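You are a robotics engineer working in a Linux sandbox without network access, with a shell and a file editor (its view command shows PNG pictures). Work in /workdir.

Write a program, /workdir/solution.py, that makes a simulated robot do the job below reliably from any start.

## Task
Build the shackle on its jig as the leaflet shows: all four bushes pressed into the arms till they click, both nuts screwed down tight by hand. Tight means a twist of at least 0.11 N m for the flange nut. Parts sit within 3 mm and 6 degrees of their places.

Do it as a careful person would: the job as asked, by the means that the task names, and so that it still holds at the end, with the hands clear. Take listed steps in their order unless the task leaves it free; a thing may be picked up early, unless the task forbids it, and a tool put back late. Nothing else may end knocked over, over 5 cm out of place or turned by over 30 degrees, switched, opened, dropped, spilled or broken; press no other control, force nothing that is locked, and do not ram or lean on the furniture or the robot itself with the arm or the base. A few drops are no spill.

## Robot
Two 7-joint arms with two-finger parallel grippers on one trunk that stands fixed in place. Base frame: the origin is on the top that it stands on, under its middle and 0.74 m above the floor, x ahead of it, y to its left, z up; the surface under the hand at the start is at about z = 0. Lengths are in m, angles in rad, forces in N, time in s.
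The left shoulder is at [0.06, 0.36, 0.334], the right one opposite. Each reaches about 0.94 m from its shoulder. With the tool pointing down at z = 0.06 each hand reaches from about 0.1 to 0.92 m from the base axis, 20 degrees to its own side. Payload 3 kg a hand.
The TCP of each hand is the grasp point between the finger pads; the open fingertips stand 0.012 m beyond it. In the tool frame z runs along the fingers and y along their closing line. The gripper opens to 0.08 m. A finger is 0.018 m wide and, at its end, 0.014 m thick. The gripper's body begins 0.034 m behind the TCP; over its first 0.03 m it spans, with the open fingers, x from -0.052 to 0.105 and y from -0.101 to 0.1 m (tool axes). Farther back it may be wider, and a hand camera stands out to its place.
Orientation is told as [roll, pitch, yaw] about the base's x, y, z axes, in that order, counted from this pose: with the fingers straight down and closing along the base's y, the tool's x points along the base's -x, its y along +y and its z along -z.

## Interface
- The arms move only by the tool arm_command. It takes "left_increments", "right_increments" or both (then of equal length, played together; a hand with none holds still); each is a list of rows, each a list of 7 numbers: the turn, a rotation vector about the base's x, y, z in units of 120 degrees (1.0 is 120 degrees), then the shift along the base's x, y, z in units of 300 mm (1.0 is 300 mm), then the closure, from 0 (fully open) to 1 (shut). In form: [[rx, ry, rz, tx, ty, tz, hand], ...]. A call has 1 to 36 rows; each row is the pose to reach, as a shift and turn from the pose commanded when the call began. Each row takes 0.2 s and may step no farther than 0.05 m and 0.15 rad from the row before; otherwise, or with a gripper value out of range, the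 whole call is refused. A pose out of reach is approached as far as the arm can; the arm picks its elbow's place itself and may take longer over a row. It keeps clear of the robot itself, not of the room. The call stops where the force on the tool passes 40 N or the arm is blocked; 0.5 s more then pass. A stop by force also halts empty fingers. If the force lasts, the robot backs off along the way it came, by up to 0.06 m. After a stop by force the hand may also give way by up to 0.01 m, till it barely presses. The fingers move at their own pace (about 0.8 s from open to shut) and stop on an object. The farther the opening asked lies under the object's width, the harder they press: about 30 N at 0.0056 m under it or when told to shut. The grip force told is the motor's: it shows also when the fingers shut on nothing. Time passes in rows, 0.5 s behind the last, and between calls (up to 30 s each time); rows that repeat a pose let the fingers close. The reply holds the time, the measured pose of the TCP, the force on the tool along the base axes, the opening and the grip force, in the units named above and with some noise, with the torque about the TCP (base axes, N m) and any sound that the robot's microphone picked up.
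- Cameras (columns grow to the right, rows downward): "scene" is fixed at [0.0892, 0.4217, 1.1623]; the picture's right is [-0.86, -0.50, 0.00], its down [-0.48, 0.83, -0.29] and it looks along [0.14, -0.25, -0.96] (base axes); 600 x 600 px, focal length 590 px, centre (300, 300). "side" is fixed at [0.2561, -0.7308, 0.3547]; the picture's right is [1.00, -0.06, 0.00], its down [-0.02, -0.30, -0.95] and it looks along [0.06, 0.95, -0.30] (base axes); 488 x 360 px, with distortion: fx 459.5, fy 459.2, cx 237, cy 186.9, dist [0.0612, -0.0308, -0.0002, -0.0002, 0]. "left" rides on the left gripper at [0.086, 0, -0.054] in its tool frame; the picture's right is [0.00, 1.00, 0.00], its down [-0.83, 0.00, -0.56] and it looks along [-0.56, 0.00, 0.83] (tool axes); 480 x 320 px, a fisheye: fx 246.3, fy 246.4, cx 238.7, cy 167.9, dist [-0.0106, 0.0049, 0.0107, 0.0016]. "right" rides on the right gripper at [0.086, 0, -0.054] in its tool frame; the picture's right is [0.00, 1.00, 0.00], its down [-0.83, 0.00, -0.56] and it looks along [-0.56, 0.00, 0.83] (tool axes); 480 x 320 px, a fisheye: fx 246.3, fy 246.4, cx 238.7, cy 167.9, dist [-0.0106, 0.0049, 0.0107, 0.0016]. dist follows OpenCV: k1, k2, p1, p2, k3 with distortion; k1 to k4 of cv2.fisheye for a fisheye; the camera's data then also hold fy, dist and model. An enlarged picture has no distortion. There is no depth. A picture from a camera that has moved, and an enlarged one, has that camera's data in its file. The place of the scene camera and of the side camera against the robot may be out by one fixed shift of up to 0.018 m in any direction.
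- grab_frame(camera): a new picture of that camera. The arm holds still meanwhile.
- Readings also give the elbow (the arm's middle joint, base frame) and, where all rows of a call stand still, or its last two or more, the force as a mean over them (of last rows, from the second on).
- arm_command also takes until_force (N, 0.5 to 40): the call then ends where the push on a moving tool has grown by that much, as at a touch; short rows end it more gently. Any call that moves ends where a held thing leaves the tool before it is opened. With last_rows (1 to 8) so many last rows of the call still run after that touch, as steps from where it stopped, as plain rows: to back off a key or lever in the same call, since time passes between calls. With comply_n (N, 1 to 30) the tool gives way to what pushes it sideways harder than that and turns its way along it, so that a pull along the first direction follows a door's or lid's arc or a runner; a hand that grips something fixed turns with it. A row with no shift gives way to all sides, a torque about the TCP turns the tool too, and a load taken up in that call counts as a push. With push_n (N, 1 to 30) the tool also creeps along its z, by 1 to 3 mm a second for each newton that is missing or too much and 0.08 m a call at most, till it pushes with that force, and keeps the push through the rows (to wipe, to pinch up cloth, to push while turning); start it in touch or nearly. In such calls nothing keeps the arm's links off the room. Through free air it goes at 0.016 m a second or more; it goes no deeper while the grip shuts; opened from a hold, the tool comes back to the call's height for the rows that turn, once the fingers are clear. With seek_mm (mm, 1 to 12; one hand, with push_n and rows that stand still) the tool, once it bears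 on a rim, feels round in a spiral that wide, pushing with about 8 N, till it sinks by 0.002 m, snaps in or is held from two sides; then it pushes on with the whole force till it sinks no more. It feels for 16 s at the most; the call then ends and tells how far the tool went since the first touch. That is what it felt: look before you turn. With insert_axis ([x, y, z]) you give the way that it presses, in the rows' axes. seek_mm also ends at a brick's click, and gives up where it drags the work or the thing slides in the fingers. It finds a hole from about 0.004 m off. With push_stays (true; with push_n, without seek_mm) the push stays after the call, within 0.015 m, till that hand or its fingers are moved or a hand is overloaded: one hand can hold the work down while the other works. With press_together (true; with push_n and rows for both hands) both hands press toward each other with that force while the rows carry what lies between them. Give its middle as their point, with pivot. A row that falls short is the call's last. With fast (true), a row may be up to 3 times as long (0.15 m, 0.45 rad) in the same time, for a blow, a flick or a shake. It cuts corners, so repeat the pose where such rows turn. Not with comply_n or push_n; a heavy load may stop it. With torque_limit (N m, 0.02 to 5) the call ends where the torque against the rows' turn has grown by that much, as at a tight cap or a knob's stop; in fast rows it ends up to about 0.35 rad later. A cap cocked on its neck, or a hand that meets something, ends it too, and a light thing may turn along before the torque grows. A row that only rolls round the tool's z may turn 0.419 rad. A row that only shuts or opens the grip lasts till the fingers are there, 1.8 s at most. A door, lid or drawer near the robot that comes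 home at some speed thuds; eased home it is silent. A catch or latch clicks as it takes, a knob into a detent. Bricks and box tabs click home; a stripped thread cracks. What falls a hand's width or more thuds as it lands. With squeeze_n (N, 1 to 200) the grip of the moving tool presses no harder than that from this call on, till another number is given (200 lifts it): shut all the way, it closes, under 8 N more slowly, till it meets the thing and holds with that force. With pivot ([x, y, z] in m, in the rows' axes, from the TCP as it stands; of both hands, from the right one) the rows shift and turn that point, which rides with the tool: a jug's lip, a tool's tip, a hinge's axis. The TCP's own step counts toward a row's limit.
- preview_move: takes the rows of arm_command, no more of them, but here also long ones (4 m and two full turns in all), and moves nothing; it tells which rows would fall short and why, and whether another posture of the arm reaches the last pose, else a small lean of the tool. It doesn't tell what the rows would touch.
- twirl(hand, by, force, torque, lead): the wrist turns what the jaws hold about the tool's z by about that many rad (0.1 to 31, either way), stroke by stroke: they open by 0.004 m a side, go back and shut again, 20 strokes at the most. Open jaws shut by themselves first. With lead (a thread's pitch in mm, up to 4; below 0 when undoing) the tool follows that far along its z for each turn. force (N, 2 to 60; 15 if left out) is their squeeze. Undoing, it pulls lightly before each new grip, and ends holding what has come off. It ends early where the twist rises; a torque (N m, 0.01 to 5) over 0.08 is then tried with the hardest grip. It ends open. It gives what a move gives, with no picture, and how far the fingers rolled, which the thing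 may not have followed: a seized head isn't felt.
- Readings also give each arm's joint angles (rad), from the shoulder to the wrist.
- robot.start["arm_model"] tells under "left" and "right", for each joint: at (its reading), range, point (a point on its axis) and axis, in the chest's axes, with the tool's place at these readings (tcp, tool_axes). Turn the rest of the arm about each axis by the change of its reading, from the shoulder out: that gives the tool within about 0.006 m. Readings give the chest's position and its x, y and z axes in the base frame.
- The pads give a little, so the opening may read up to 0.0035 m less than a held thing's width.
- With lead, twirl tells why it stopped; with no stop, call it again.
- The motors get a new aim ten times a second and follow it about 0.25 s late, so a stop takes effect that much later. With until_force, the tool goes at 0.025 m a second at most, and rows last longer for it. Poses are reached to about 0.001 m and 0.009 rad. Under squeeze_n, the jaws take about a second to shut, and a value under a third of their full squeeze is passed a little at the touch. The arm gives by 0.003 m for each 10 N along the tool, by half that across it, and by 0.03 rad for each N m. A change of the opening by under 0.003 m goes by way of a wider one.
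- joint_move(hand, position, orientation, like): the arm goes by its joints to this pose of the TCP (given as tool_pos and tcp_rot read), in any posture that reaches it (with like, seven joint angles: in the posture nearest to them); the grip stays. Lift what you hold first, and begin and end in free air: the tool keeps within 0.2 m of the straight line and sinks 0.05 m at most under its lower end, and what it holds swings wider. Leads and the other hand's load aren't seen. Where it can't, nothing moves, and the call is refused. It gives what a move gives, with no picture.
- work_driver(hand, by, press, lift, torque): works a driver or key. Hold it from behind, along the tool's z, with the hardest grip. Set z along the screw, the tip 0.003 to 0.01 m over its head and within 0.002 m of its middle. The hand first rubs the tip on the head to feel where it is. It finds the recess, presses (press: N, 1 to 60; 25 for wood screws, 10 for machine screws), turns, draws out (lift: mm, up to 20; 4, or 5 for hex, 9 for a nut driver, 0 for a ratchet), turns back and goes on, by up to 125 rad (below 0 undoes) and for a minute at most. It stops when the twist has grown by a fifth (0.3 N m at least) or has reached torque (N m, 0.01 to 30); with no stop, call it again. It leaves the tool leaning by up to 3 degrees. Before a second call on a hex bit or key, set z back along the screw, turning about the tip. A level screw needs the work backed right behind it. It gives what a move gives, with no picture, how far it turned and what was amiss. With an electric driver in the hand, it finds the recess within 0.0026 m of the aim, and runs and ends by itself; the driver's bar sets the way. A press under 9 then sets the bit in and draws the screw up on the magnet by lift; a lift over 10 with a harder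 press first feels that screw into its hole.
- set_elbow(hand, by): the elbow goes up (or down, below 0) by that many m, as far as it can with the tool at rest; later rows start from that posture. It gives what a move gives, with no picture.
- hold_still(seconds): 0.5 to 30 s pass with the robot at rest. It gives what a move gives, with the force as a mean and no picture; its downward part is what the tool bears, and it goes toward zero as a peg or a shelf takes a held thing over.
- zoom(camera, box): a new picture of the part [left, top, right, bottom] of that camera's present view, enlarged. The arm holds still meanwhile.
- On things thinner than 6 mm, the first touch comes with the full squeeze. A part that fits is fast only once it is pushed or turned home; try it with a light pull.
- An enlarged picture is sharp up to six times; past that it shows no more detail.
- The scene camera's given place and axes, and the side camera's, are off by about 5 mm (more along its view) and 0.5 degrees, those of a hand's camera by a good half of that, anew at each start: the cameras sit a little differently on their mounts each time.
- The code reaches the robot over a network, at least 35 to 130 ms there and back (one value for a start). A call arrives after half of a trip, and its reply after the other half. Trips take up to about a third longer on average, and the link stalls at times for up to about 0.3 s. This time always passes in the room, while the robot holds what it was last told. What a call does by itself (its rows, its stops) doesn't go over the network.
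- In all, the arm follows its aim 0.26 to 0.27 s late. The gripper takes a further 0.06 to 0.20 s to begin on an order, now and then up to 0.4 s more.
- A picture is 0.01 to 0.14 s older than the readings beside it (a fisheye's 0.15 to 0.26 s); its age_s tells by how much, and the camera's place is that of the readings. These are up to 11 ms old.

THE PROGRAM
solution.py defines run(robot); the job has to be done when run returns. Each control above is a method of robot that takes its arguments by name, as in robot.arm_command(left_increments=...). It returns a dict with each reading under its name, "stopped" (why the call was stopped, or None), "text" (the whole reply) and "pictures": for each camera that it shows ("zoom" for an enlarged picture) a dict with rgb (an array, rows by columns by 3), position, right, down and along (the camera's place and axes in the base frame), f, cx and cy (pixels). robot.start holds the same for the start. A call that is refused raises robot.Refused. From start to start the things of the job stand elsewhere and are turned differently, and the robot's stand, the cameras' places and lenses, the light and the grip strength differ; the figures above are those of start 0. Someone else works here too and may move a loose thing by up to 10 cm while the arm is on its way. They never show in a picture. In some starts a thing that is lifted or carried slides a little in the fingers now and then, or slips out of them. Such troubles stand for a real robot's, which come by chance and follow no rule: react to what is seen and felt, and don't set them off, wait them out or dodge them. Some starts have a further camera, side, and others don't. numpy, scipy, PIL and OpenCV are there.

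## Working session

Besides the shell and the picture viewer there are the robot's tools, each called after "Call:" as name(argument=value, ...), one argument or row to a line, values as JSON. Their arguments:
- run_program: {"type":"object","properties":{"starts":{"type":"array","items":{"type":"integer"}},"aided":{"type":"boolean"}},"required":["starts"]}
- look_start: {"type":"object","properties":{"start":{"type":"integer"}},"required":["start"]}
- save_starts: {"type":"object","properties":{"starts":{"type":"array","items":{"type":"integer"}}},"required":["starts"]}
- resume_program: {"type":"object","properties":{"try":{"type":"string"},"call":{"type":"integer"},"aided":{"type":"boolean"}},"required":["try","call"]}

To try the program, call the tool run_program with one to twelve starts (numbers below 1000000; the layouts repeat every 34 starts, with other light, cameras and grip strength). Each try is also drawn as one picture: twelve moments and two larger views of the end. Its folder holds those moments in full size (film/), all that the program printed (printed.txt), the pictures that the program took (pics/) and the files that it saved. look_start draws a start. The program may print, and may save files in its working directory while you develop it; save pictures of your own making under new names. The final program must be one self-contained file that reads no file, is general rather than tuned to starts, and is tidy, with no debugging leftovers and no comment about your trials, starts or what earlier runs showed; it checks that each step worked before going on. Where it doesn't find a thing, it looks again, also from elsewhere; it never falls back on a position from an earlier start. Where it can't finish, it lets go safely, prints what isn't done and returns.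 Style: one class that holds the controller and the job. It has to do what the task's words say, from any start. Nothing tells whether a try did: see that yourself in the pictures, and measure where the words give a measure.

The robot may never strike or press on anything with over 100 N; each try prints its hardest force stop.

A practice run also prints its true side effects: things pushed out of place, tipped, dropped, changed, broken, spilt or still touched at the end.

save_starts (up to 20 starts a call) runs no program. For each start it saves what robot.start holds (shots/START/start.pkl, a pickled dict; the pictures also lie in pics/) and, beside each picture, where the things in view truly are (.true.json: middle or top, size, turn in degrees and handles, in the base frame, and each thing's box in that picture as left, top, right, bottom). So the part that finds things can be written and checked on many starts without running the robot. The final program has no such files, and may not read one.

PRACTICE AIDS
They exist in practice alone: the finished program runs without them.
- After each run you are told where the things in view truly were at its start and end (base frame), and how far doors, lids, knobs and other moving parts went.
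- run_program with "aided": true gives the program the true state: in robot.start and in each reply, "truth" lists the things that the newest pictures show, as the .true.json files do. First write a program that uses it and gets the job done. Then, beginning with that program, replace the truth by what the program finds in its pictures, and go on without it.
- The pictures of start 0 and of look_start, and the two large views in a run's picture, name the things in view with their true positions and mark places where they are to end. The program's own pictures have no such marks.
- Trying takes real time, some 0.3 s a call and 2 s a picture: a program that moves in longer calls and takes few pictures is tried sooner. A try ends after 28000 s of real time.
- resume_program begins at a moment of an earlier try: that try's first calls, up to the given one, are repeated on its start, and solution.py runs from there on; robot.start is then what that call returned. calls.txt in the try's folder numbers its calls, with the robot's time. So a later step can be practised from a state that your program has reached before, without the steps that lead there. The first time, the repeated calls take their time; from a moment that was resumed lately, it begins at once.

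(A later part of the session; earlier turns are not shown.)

Call:
run_program(
  starts=[340,375,414,453,495,530,567,604,642,679],
)

```text
start 340: the program ran to its end; ended at 1302 s after 600 calls; force stops 0; side effects: none; picture: runs/050_start340/film.png
truly, at the start (base frame, m): shackle arm middle [0.403, 0.456, 0.027], turned -92.0 degrees; shackle arm middle [0.284, -0.064, 0.027], turned -92.0 degrees; shackle bolt middle [0.255, 0.61, 0.046], turned -13.0 degrees; shackle bolt middle [0.317, 0.356, 0.058], turned 56.0 degrees; twin spacer middle [0.242, 0.066, 0.011], turned 178.0 degrees; flanged bush middle [0.187, 0.478, 0.01], turned 59.0 degrees; flanged bush middle [0.287, 0.409, 0.022], turned -175.0 degrees; flanged bush middle [0.126, -0.169, 0.022], turned -158.0 degrees; flanged bush middle [0.265, -0.234, 0.01], turned 128.0 degrees; flange nut middle [0.289, 0.195, 0.019], turned -30.0 degrees; flange nut middle [0.092, 0.008, 0.014], turned 139.0 degrees; bolt kit board middle [0.331, 0.458, 0.01], turned -92.0 degrees; leaflet middle [0.646, 0.277, 0.133], turned -92.0 degrees
truly, at the end (base frame, m): shackle arm middle [0.3, 0.2, 0.031], turned 90.0 degrees; shackle arm middle [0.3, 0.2, 0.075], turned -90.0 degrees; shackle bolt middle [0.3, 0.255, 0.058], turned -36.0 degrees; shackle bolt middle [0.3, 0.145, 0.058], turned 24.0 degrees; twin spacer middle [0.3, 0.2, 0.057], turned 90.0 degrees; flanged bush middle [0.3, 0.255, 0.036], turned 31.0 degrees; flanged bush middle [0.3, 0.145, 0.036], turned 153.0 degrees; flanged bush middle [0.3, 0.255, 0.08], turned 80.0 degrees; flanged bush middle [0.3, 0.145, 0.08], turned 160.0 degrees; flange nut middle [0.3, 0.145, 0.097], turned 84.0 degrees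; flange nut middle [0.3, 0.255, 0.097], turned -37.0 degrees
The shackle is built.

start 375: the program ran to its end; ended at 1253 s after 636 calls; force stops 0; side effects: none; picture: runs/050_start375/film.png
truly, at the start (base frame, m): shackle arm middle [0.359, 0.311, 0.027], turned -87.0 degrees; shackle arm middle [0.361, -0.224, 0.027], turned -69.0 degrees; shackle bolt middle [0.372, 0.15, 0.046], turned -71.0 degrees; shackle bolt middle [0.381, 0.026, 0.046], turned 106.0 degrees; twin spacer middle [0.225, -0.013, 0.022], turned 135.0 degrees; flanged bush middle [0.138, 0.452, 0.01], turned 97.0 degrees; flanged bush middle [0.264, 0.319, 0.022], turned -128.0 degrees; flanged bush middle [0.252, -0.208, 0.022], turned -153.0 degrees; flanged bush middle [0.263, -0.366, 0.022], turned 67.0 degrees; flange nut middle [0.156, 0.254, 0.007], turned 125.0 degrees; flange nut middle [0.355, -0.072, 0.007], turned -178.0 degrees; leaflet middle [0.553, 0.148, 0.133], turned -93.0 degrees; bolt kit board middle [0.287, 0.306, 0.01], turned -87.0 degrees; spacer kit board middle [0.294, -0.25, 0.01], turned -69.0 degrees
truly, at the end (base frame, m): shackle arm middle [0.25, 0.05, 0.075], turned -90.0 degrees; shackle arm middle [0.25, 0.05, 0.031], turned -90.0 degrees; shackle bolt middle [0.25, 0.105, 0.058], turned -96.0 degrees; shackle bolt middle [0.25, -0.005, 0.058], turned 144.0 degrees; twin spacer middle [0.25, 0.05, 0.057], turned 90.0 degrees; flanged bush middle [0.25, -0.005, 0.08], turned -23.0 degrees; flanged bush middle [0.249, -0.005, 0.036], turned -68.0 degrees; flanged bush middle [0.25, 0.105, 0.036], turned -127.0 degrees; flanged bush middle [0.25, 0.105, 0.08], turned 159.0 degrees; flange nut middle [0.25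, 0.105, 0.097], turned 82.0 degrees; flange nut middle [0.25, -0.005, 0.097], turned 145.0 degrees
The shackle is built.

start 414: the program ran to its end; ended at 1538 s after 767 calls; force stops 0; side effects: none; picture: runs/050_start414/film.png
truly, at the start (base frame, m): shackle arm middle [0.444, 0.134, 0.027], turned -95.0 degrees; shackle arm middle [0.35, -0.371, 0.027], turned -73.0 degrees; shackle bolt middle [0.157, -0.076, 0.046], turned -118.0 degrees; shackle bolt middle [0.346, 0.318, 0.01], turned 149.0 degrees; twin spacer middle [0.389, -0.141, 0.018], turned -47.0 degrees; flanged bush middle [0.207, 0.311, 0.01], turned -93.0 degrees; flanged bush middle [0.2, 0.153, 0.01], turned 85.0 degrees; flanged bush middle [0.238, -0.425, 0.022], turned -7.0 degrees; flanged bush middle [0.23, -0.587, 0.01], turned 96.0 degrees; flange nut middle [0.116, 0.068, 0.007], turned 166.0 degrees; flange nut middle [0.251, -0.364, 0.019], turned -120.0 degrees; leaflet middle [0.625, -0.124, 0.133], turned -88.0 degrees; spacer kit board middle [0.281, -0.392, 0.01], turned -73.0 degrees; bolt kit board middle [0.372, 0.141, 0.01], turned -95.0 degrees
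truly, at the end (base frame, m): shackle arm middle [0.3, -0.1, 0.075], turned -90.0 degrees; shackle arm middle [0.3, -0.1, 0.031], turned -90.0 degrees; shackle bolt middle [0.3, -0.155, 0.058], turned 145.0 degrees; shackle bolt middle [0.3, -0.045, 0.058], turned 144.0 degrees; twin spacer middle [0.3, -0.1, 0.057], turned 90.0 degrees; flanged bush middle [0.3, -0.155, 0.036], turned 168.0 degrees; flanged bush middle [0.3, -0.155, 0.08], turned -95.0 degrees; flanged bush middle [0.3, -0.045, 0.036], turned 89.0 degrees; flanged bush middle [0.3, -0.045, 0.08], turned -114.0 degrees; flange nut middle [0.3, -0.045, 0.097], turned 144.0 degrees; flange nut middle [0.3, -0.155, 0.097], turned 143.0 degrees
Trying again: the arm has slipped out of the fingers.
Trying again: the bush has slipped out of the fingers.
Trying again: the nut has slipped out of the fingers.
The shackle is built.

start 453: the program ran to its end; ended at 1142 s after 569 calls; force stops 0; side effects: none; picture: runs/050_start453/film.png
truly, at the start (base frame, m): shackle arm middle [0.445, 0.357, 0.027], turned -89.0 degrees; shackle arm middle [0.366, -0.167, 0.027], turned -70.0 degrees; shackle bolt middle [0.185, 0.241, 0.046], turned 51.0 degrees; shackle bolt middle [0.379, 0.368, 0.058], turned 119.0 degrees; twin spacer middle [0.388, 0.116, 0.018], turned -146.0 degrees; flanged bush middle [0.318, 0.41, 0.022], turned 0.0 degrees; flanged bush middle [0.23, 0.381, 0.014], turned 92.0 degrees; flanged bush middle [0.255, -0.168, 0.022], turned -37.0 degrees; flanged bush middle [0.27, -0.258, 0.022], turned 109.0 degrees; flange nut middle [0.277, 0.312, 0.019], turned -116.0 degrees; flange nut middle [0.148, 0.13, 0.007], turned -26.0 degrees; leaflet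 middle [0.614, -0.016, 0.133], turned -93.0 degrees; bolt kit board middle [0.373, 0.356, 0.01], turned -89.0 degrees; spacer kit board middle [0.299, -0.192, 0.01], turned -70.0 degrees
truly, at the end (base frame, m): shackle arm middle [0.3, 0.099, 0.075], turned -90.0 degrees; shackle arm middle [0.3, 0.099, 0.031], turned -90.0 degrees; shackle bolt middle [0.3, 0.045, 0.058], turned 144.0 degrees; shackle bolt middle [0.3, 0.155, 0.058], turned 84.0 degrees; twin spacer middle [0.3, 0.099, 0.057], turned -90.0 degrees; flanged bush middle [0.3, 0.154, 0.036], turned -55.0 degrees; flanged bush middle [0.3, 0.154, 0.08], turned -126.0 degrees; flanged bush middle [0.3, 0.044, 0.08], turned 85.0 degrees; flanged bush middle [0.3, 0.044, 0.036], turned 130.0 degrees; flange nut middle [0.3, 0.045, 0.097], turned -35.0 degrees; flange nut middle [0.3, 0.155, 0.097], turned -155.0 degrees
Trying again: the spacer is not where it was.
The shackle is built.

start 495: the program ran to its end; ended at 1472 s after 777 calls; force stops 0; side effects: none; picture: runs/050_start495/film.png
truly, at the start (base frame, m): shackle arm middle [0.391, 0.347, 0.027], turned -79.0 degrees; shackle arm middle [0.409, -0.169, 0.027], turned -76.0 degrees; shackle bolt middle [0.319, 0.497, 0.046], turned 55.0 degrees; shackle bolt middle [0.31, 0.097, 0.058], turned 55.0 degrees; twin spacer middle [0.429, 0.089, 0.011], turned 16.0 degrees; flanged bush middle [0.189, 0.339, 0.014], turned -66.0 degrees; flanged bush middle [0.246, 0.297, 0.022], turned 158.0 degrees; flanged bush middle [0.268, -0.187, 0.022], turned -70.0 degrees; flanged bush middle [0.189, -0.286, 0.01], turned 18.0 degrees; flange nut middle [0.194, 0.166, 0.007], turned 65.0 degrees; flange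 nut middle [0.191, 0.11, 0.007], turned 164.0 degrees; leaflet middle [0.633, 0.134, 0.133], turned -95.0 degrees; bolt kit board middle [0.321, 0.333, 0.01], turned -79.0 degrees; spacer kit board middle [0.339, -0.187, 0.01], turned -76.0 degrees
truly, at the end (base frame, m): shackle arm middle [0.3, 0.1, 0.031], turned -90.0 degrees; shackle arm middle [0.3, 0.1, 0.075], turned -90.0 degrees; shackle bolt middle [0.3, 0.155, 0.058], turned -36.0 degrees; shackle bolt middle [0.3, 0.045, 0.058], turned -156.0 degrees; twin spacer middle [0.3, 0.1, 0.057], turned 90.0 degrees; flanged bush middle [0.3, 0.155, 0.08], turned 119.0 degrees; flanged bush middle [0.3, 0.045, 0.036], turned 165.0 degrees; flanged bush middle [0.3, 0.155, 0.036], turned -53.0 degrees; flanged bush middle [0.3, 0.045, 0.08], turned -138.0 degrees; flange nut middle [0.3, 0.155, 0.097], turned -36.0 degrees; flange nut middle [0.3, 0.045, 0.097], turned -127.0 degrees
Trying again: the bush has slipped out of the fingers.
Trying again: the bush has slipped out of the fingers.
The shackle is built.

start 530: the program ran to its end; ended at 1321 s after 858 calls; force stops 0; side effects: none; picture: runs/050_start530/film.png
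truly, at the start (base frame, m): shackle arm middle [0.417, 0.185, 0.027], turned -92.0 degrees; shackle arm middle [0.404, -0.357, 0.027], turned -91.0 degrees; shackle bolt middle [0.393, 0.357, 0.01], turned -10.0 degrees; shackle bolt middle [0.167, 0.107, 0.046], turned 164.0 degrees; twin spacer middle [0.344, -0.068, 0.021], turned -138.0 degrees; flanged bush middle [0.237, 0.237, 0.022], turned 49.0 degrees; flanged bush middle [0.252, 0.169, 0.022], turned 98.0 degrees; flanged bush middle [0.186, -0.39, 0.01], turned 165.0 degrees; flanged bush middle [0.273, -0.461, 0.022], turned -41.0 degrees; flange nut middle [0.151, 0.044, 0.007], turned -116.0 degrees; flange nut middle [0.051, -0.217, 0.007], turned 55.0 degrees; leaflet middle [0.595, -0.056, 0.133], turned -94.0 degrees; spacer kit board middle [0.332, -0.355, 0.01], turned -91.0 degrees; bolt kit board middle [0.345, 0.188, 0.01], turned -92.0 degrees
truly, at the end (base frame, m): shackle arm middle [0.3, -0.1, 0.031], turned -90.0 degrees; shackle arm middle [0.404, -0.357, 0.027], turned -91.0 degrees; shackle bolt middle [0.3, -0.045, 0.058], turned -146.0 degrees; shackle bolt middle [0.3, -0.155, 0.058], turned 90.0 degrees; twin spacer middle [0.459, 0.528, 0.011], turned -88.0 degrees; flanged bush middle [0.3, -0.045, 0.036], turned 49.0 degrees; flanged bush middle [0.252, 0.169, 0.022], turned 98.0 degrees; flanged bush middle [0.186, -0.39, 0.01], turned 165.0 degrees; flanged bush middle [0.3, -0.155, 0.036], turned 53.0 degrees; flange nut middle [0.151, 0.044, 0.007], turned -116.0 degrees; flange nut middle [0.051, -0.217, 0.007], turned 55.0 degrees
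Trying again: the bolt does not go on.
Trying again: the spacer is not where it was.
Trying again: the spacer is not where it was.
Trying again: the spacer is not where it was.
Trying again: the spacer is not where it was.
Trying again: the spacer is not where it was.
Trying again: the spacer is not where it was.
Trying again: the spacer is not where it was.
Trying again: the spacer is not where it was.
Trying again: the spacer is not where it was.
Given up, as the spacer is not where it was. Not built in: spacer, arm, bush, bush, nut, nut

start 567: the program ran to its end; ended at 1813 s after 1092 calls; force stops 0; side effects: none; picture: runs/050_start567/film.png
truly, at the start (base frame, m): shackle arm middle [0.444, 0.168, 0.027], turned -91.0 degrees; shackle arm middle [0.426, -0.38, 0.027], turned -97.0 degrees; shackle bolt middle [0.176, -0.107, 0.01], turned -53.0 degrees; shackle bolt middle [0.296, -0.114, 0.058], turned 59.0 degrees; twin spacer middle [0.227, -0.293, 0.018], turned 149.0 degrees; flanged bush middle [0.343, 0.204, 0.022], turned -92.0 degrees; flanged bush middle [0.154, 0.177, 0.01], turned -27.0 degrees; flanged bush middle [0.32, -0.348, 0.022], turned 63.0 degrees; flanged bush middle [0.351, -0.419, 0.022], turned -63.0 degrees; flange nut middle [0.275, 0.079, 0.019], turned 102.0 degrees; flange nut middle [0.17, -0.149, 0.007], turned 135.0 degrees; leaflet middle [0.626, -0.208, 0.133], turned -98.0 degrees; spacer kit board middle [0.355, -0.371, 0.01], turned -97.0 degrees; bolt kit board middle [0.372, 0.17, 0.01], turned -91.0 degrees
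truly, at the end (base frame, m): shackle arm middle [0.3, -0.1, 0.031], turned -90.0 degrees; shackle arm middle [0.3, -0.1, 0.075], turned -90.0 degrees; shackle bolt middle [0.3, -0.155, 0.058], turned -156.0 degrees; shackle bolt middle [0.3, -0.045, 0.058], turned 84.0 degrees; twin spacer middle [0.3, -0.1, 0.057], turned 90.0 degrees; flanged bush middle [0.3, -0.155, 0.08], turned -153.0 degrees; flanged bush middle [0.3, -0.045, 0.08], turned -28.0 degrees; flanged bush middle [0.3, -0.155, 0.036], turned 131.0 degrees; flanged bush middle [0.3, -0.045, 0.036], turned -8.0 degrees; flange nut middle [0.3, -0.045, 0.097], turned 145.0 degrees; flange nut middle [0.3, -0.155, 0.097], turned 145.0 degrees
Trying again: the bolt has slipped out of the fingers.
Trying again: the bolt has slipped out of the fingers.
Trying again: the bolt has slipped out of the fingers.
Trying again: the bolt has slipped out of the fingers.
Trying again: the arm has slipped out of the fingers.
The shackle is built.

start 604: the program ran to its end; ended at 922 s after 569 calls; force stops 0; side effects: none; picture: runs/050_start604/film.png
truly, at the start (base frame, m): shackle arm middle [0.439, 0.282, 0.027], turned -87.0 degrees; shackle arm middle [0.401, -0.301, 0.027], turned -97.0 degrees; shackle bolt middle [0.41, 0.152, 0.046], turned 87.0 degrees; shackle bolt middle [0.329, -0.062, 0.058], turned -10.0 degrees; twin spacer middle [0.253, -0.002, 0.021], turned 165.0 degrees; flanged bush middle [0.169, 0.288, 0.01], turned 148.0 degrees; flanged bush middle [0.158, 0.225, 0.01], turned -114.0 degrees; flanged bush middle [0.166, -0.295, 0.01], turned 96.0 degrees; flanged bush middle [0.299, -0.35, 0.022], turned 22.0 degrees; flange nut middle [0.196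, 0.142, 0.007], turned 165.0 degrees; flange nut middle [0.185, -0.093, 0.007], turned -158.0 degrees; leaflet middle [0.628, -0.108, 0.133], turned -89.0 degrees; spacer kit board middle [0.329, -0.292, 0.01], turned -97.0 degrees; bolt kit board middle [0.367, 0.279, 0.01], turned -87.0 degrees
truly, at the end (base frame, m): shackle arm middle [0.439, 0.282, 0.027], turned -87.0 degrees; shackle arm middle [0.401, -0.301, 0.027], turned -97.0 degrees; shackle bolt middle [0.41, 0.152, 0.046], turned 87.0 degrees; shackle bolt middle [0.329, -0.062, 0.058], turned -10.0 degrees; twin spacer middle [0.26, 0.0, 0.022], turned 158.0 degrees; flanged bush middle [0.169, 0.288, 0.01], turned 148.0 degrees; flanged bush middle [0.158, 0.225, 0.01], turned -114.0 degrees; flanged bush middle [0.166, -0.295, 0.01], turned 96.0 degrees; flanged bush middle [0.299, -0.35, 0.022], turned 22.0 degrees; flange nut middle [0.196, 0.142, 0.007], turned 165.0 degrees; flange nut middle [0.185, -0.093, 0.007], turned -158.0 degrees
Trying again: the spacer has slipped out of the fingers.
Trying again: the spacer is not where it was.
Trying again: the spacer is not where it was.
Trying again: the spacer is not where it was.
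Trying again: the spacer is not where it was.
Trying again: the spacer is not where it was.
Trying again: the spacer is not where it was.
Trying again: the spacer is not where it was.
Trying again: the spacer is not where it was.
Given up, as the spacer is not where it was. Not built in: bolt, bolt, arm, bush, bush, spacer, arm, bush, bush, nut, nut

start 642: the program ran to its end; ended at 1232 s after 537 calls; force stops 0; side effects: none; picture: runs/050_start642/film.png
truly, at the start (base frame, m): shackle arm middle [0.419, 0.258, 0.027], turned -83.0 degrees; shackle arm middle [0.43, -0.272, 0.027], turned -100.0 degrees; shackle bolt middle [0.237, 0.421, 0.01], turned 50.0 degrees; shackle bolt middle [0.186, 0.191, 0.046], turned 134.0 degrees; twin spacer middle [0.162, -0.027, 0.011], turned -84.0 degrees; flanged bush middle [0.245, 0.309, 0.022], turned 46.0 degrees; flanged bush middle [0.219, 0.254, 0.01], turned -64.0 degrees; flanged bush middle [0.342, -0.277, 0.022], turned -112.0 degrees; flanged bush middle [0.18, -0.297, 0.01], turned 174.0 degrees; flange nut middle [0.096, 0.021, 0.007], turned 78.0 degrees; flange nut middle [0.39, -0.226, 0.019], turned 112.0 degrees; leaflet middle [0.628, -0.053, 0.133], turned -93.0 degrees; bolt kit board middle [0.348, 0.249, 0.01], turned -83.0 degrees; spacer kit board middle [0.359, -0.259, 0.01], turned -100.0 degrees
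truly, at the end (base frame, m): shackle arm middle [0.299, 0.0, 0.075], turned -90.0 degrees; shackle arm middle [0.3, 0.0, 0.031], turned -90.0 degrees; shackle bolt middle [0.3, 0.055, 0.058], turned 144.0 degrees; shackle bolt middle [0.3, -0.055, 0.058], turned 25.0 degrees; twin spacer middle [0.3, 0.001, 0.057], turned -90.0 degrees; flanged bush middle [0.299, -0.055, 0.08], turned 12.0 degrees; flanged bush middle [0.3, 0.055, 0.036], turned -1.0 degrees; flanged bush middle [0.3, -0.055, 0.036], turned -85.0 degrees; flanged bush middle [0.299, 0.055, 0.08], turned -84.0 degrees; flange nut middle [0.3, 0.055, 0.097], turned 25.0 degrees; flange nut middle [0.3, -0.055, 0.097], turned 85.0 degrees
The shackle is built.

start 679: the program ran to its end; ended at 1514 s after 806 calls; force stops 0; side effects: none; picture: runs/050_start679/film.png
truly, at the start (base frame, m): shackle arm middle [0.403, 0.141, 0.027], turned -93.0 degrees; shackle arm middle [0.389, -0.432, 0.027], turned -105.0 degrees; shackle bolt middle [0.346, 0.014, 0.046], turned 3.0 degrees; shackle bolt middle [0.466, -0.053, 0.046], turned 106.0 degrees; twin spacer middle [0.16, -0.16, 0.011], turned -103.0 degrees; flanged bush middle [0.161, 0.217, 0.01], turned 61.0 degrees; flanged bush middle [0.26, 0.157, 0.022], turned -93.0 degrees; flanged bush middle [0.206, -0.396, 0.022], turned -163.0 degrees; flanged bush middle [0.281, -0.542, 0.01], turned -32.0 degrees; flange nut middle [0.187, 0.044, 0.007], turned 111.0 degrees; flange nut middle [0.344, -0.317, 0.019], turned 132.0 degrees; leaflet middle [0.648, -0.026, 0.133], turned -92.0 degrees; spacer kit board middle [0.319, -0.413, 0.01], turned -105.0 degrees; bolt kit board middle [0.331, 0.144, 0.01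], turned -93.0 degrees
truly, at the end (base frame, m): shackle arm middle [0.3, -0.1, 0.031], turned -90.0 degrees; shackle arm middle [0.3, -0.1, 0.075], turned -90.0 degrees; shackle bolt middle [0.3, -0.045, 0.058], turned 24.0 degrees; shackle bolt middle [0.3, -0.155, 0.058], turned 144.0 degrees; twin spacer middle [0.3, -0.1, 0.057], turned -90.0 degrees; flanged bush middle [0.299, -0.045, 0.08], turned 165.0 degrees; flanged bush middle [0.3, -0.155, 0.08], turned -92.0 degrees; flanged bush middle [0.3, -0.045, 0.036], turned -106.0 degrees; flanged bush middle [0.3, -0.155, 0.036], turned 88.0 degrees; flange nut middle [0.3, -0.045, 0.097], turned -95.0 degrees; flange nut middle [0.3, -0.155, 0.097], turned 26.0 degrees
Trying again: the bolt has slipped out of the fingers.
Trying again: the bush has slipped out of the fingers.
The shackle is built.
```

```bash
cd /workdir; cat runs/050_start530/printed.txt | tail -30; cat runs/050_start604/printed.txt | tail -30; ls runs/050_start530/pics | tail -40; ls runs/050_start604/pics | wc -l; cat src/d_look.py
```

```text
Trying again: the bolt does not go on.
Trying again: the spacer is not where it was.
Trying again: the spacer is not where it was.
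Trying again: the spacer is not where it was.
Trying again: the spacer is not where it was.
Trying again: the spacer is not where it was.
Trying again: the spacer is not where it was.
Trying again: the spacer is not where it was.
Trying again: the spacer is not where it was.
Trying again: the spacer is not where it was.
Given up, as the spacer is not where it was. Not built in: spacer, arm, bush, bush, nut, nut
Trying again: the spacer has slipped out of the fingers.
Trying again: the spacer is not where it was.
Trying again: the spacer is not where it was.
Trying again: the spacer is not where it was.
Trying again: the spacer is not where it was.
Trying again: the spacer is not where it was.
Trying again: the spacer is not where it was.
Trying again: the spacer is not where it was.
Trying again: the spacer is not where it was.
Given up, as the spacer is not where it was. Not built in: bolt, bolt, arm, bush, bush, spacer, arm, bush, bush, nut, nut
871_zoom.json
871_zoom.png
872_zoom.json
872_zoom.png
873_zoom.json
873_zoom.png
877_zoom.json
877_zoom.png
878_zoom.json
878_zoom.png
879_zoom.json
879_zoom.png
880_zoom.json
880_zoom.png
886_zoom.json
886_zoom.png
887_zoom.json
887_zoom.png
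888_zoom.json
888_zoom.png
889_zoom.json
889_zoom.png
893_zoom.json
893_zoom.png
894_zoom.json
894_zoom.png
895_zoom.json
895_zoom.png
896_zoom.json
896_zoom.png
900_zoom.json
900_zoom.png
901_zoom.json
901_zoom.png
902_zoom.json
902_zoom.png
903_zoom.json
903_zoom.png
910_zoom.json
910_zoom.png
542
    # ------------------------------------------------------------ pictures

    def look(self, hand, point, radius):
        """An enlarged picture of what lies that near to a point, from where the hand is."""
        if self.moved:
            self.call('hold_still', seconds=0.5)
        lens, pose = self.lens[hand], self.pose(hand)
        x, y, z = carry(inv(pose @ self.mount[hand]), point)
        aside = np.hypot(x, y) + 1e-9
        scale = lens['f'] * np.arctan2(aside, z) / aside
        half = np.clip(1.08 * lens['f'] * np.arctan2(radius, norm((x, y, z))), 30, 158)
        u, v = np.clip((lens['cx'] + scale * x, lens['cy'] + scale * y), half, (480 - half, 320 - half))
        reply = self.ask('zoom', camera=hand, box=[int(u - half), int(v - half), int(u + half), int(v + half)])
        shot = reply['pictures']['zoom']
        picture = Record(rgb=shot['rgb'], f=shot['f'], centre=np.array((shot['cx'], shot['cy'])) - 0.5,
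                         hand=hand, tool=pose, width=self.width(hand), camera=pose @ self.mount[hand])
        find_edges(picture)
        return picture

    def photograph_table(self):
        """Pictures of the whole work area, straight down from six places, other ones than last time."""
        pictures, (x, inner, height) = [], next(self.lookouts)
        for hand, side in SIDES.items():
            for y in side * (inner + np.array((0, 200, 400))):
                if self.arrive(hand, viewpoint((x, y, 0), 0, -CAMERA_TILT, height)):
                    pictures += [self.look(hand, (x + dx, y + dy, 0), 165) for dx in (-170, 120) for dy in (-150, 150)]
        return pictures

    def find_fixtures(self, pictures):
        """Finds the jig, the leaflet and both kit boards."""
        maps = edge_maps(pictures)

        def places(kind, lying, degrees, count):
            return [pose for _, pose in scan(maps, kind, lying, [0], radians(degrees), count)]

        def fitted(kind, pose):
            views = showing(pictures, pose[:3, 3], 100)
            return refine(kind, pose, views, FLAT, (7, 5, 3, 2, 2), shift(*pose[:3, 3]))

        jig = places('jig', np.eye(4), range(0, 360, 3), 1)[0]
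        self.things = [max((fitted('jig', jig @ spin) for spin in spins(2)), key=CLEAR),
                       fitted('leaflet', places('leaflet', turn('z', -pi / 2) @ turn('x', 1.1), range(-25, 26), 1)[0])]
        first, *others = places('spacer board', np.eye(4), range(-45, 45, 2), 30)
        boards = [first] + [pose for pose in others if norm(pose[:3, 3] - first[:3, 3]) > 220][:1]
        pairs = ([fitted(kind, pose) for kind, pose in zip(kinds, boards)] for kinds in (PLATES[1:], PLATES[:0:-1]))
        self.things += max(pairs, key=lambda pair: sum(map(CLEAR, pair)))

    def photograph_jig(self):
        """Pictures of each of the jig's two sockets in turn, from all round and by both hands."""
        jig, pictures = self.things[0].pose, []
        for hand in reversed(SIDES):
            views = []
            for yaw, along, reach in zip(radians((0, 90, 180, 270)), (-40, 40, 40, -40), (220, 300, 300, 220)):
                offers = [Record(pose=viewpoint(carry(jig, (along, 0, 15)), yaw + aside, pitch, reach), opening=OPEN,
                                 cost=abs(aside)) for aside, pitch in product((-0.35, 0, 0.35), (-0.2, 0, 0.25, 0.5))]
                views += islice(self.stances(hand, offers, self.obstacles(), 0), 1)
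            for view in sorted(views, key=lambda view: view.angles[6]):
                if self.arrive(hand, view.pose):
                    pictures += [self.look(hand, carry(jig, (x, 0, 15)), 58) for x in (-52, 52)]
        return pictures

    def calibrate(self, overview, pictures):
        """Learns how the cameras sit on the hands, and where the jig is."""
        self.mount, self.jig = fit_mounts(self.things[0].pose, pictures, overview)
        for picture in pictures + overview:
            picture.camera = picture.tool @ self.mount[picture.hand]
            find_edges(picture)
        self.things = [refine(thing.kind, thing.pose, showing(overview, thing.pose[:3, 3], 100), FLAT, (7, 5, 3, 2, 2))
                       for thing in self.things]
        self.things[0].pose = self.jig
        if clearness('jig', self.jig, pictures) < 0.2:
            raise RuntimeError('the cameras do not make out the jig')

    def find_loose_parts(self, pictures):
        """Finds all parts that are not built in yet; a bolt that has been knocked out of its socket is one of them."""
        if all(part.kind == 'bolt' for part in self.built.values()):
            self.built = {number: bolt for number, bolt in self.built.items()
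                          if clearness('bolt', bolt.pose, views_of('bolt', bolt.pose, pictures)) > 0.15}
        self.things = [thing for thing in self.things if not self.loose(thing)]
        wanted = {kind: count - sum(thing.kind == kind for thing in self.things) for kind, count in KIT.items()}
        self.things += find_parts(pictures, self.things, wanted)
        self.unsure = False

    def loose(self, thing):
        return thing.kind in KIT and not among(thing, self.built.values())

    def inspect(self, hand, part, pictures):
        """Adds a close picture of a part to the earlier ones and finds the part anew; tells whether it is there."""
        radius = norm(SHAPES[part.kind].skin - middle(part.kind), axis=1).max()
        pictures.append(self.look(hand, carry(part.pose, middle(part.kind)), radius + 10))
        others = [thing for thing in self.obstacles()[0] if thing.kind in KIT and thing.pose is not part.pose]
        hidden = hide(pictures[-1], part, others)
        pose = find_anew(part.kind, part.pose, pictures)
        part.pose = raised(part.kind, pose, self.things)
        part.clear = clearness(part.kind, pose, pictures[-1:]) + 1.2 * SEEN * hidden
        return part.clear > SEEN

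    def check_grip(self, hand, for_seating=False):
        """Looks how the held part sits in the fingers: at a bolt's head, at the nearer eye of a link.

        For seating, it also counts how a bolt's head is turned and which side of an arm is up.
        """
        part, pose = self.held[hand], self.pose(hand)
        camera = (pose @ self.mount[hand])[:3, 3]
        spots = {'bolt': [(0, 0, 8)], 'bush': [middle('bush')], 'nut': [middle('nut')]}.get(
            part.kind, [middle(part.kind) + (x, 0, 0) for x in ENDS])
        for reach in (8, 40, 8):
            spot = min(carry(pose @ inv(part.grasp), spots), key=lambda each: norm(each - camera))
            picture = self.look(hand, spot, 15 + reach)
            part.grasp, part.clear = fit_grip(part.kind, part.grasp, [picture], reach, for_seating)
            if reach == 8 and part.clear > SEEN:
                break
        if for_seating and part.kind == 'arm':
            part.grasp = inv(right_way_round(pose @ inv(part.grasp), [picture])) @ pose
```

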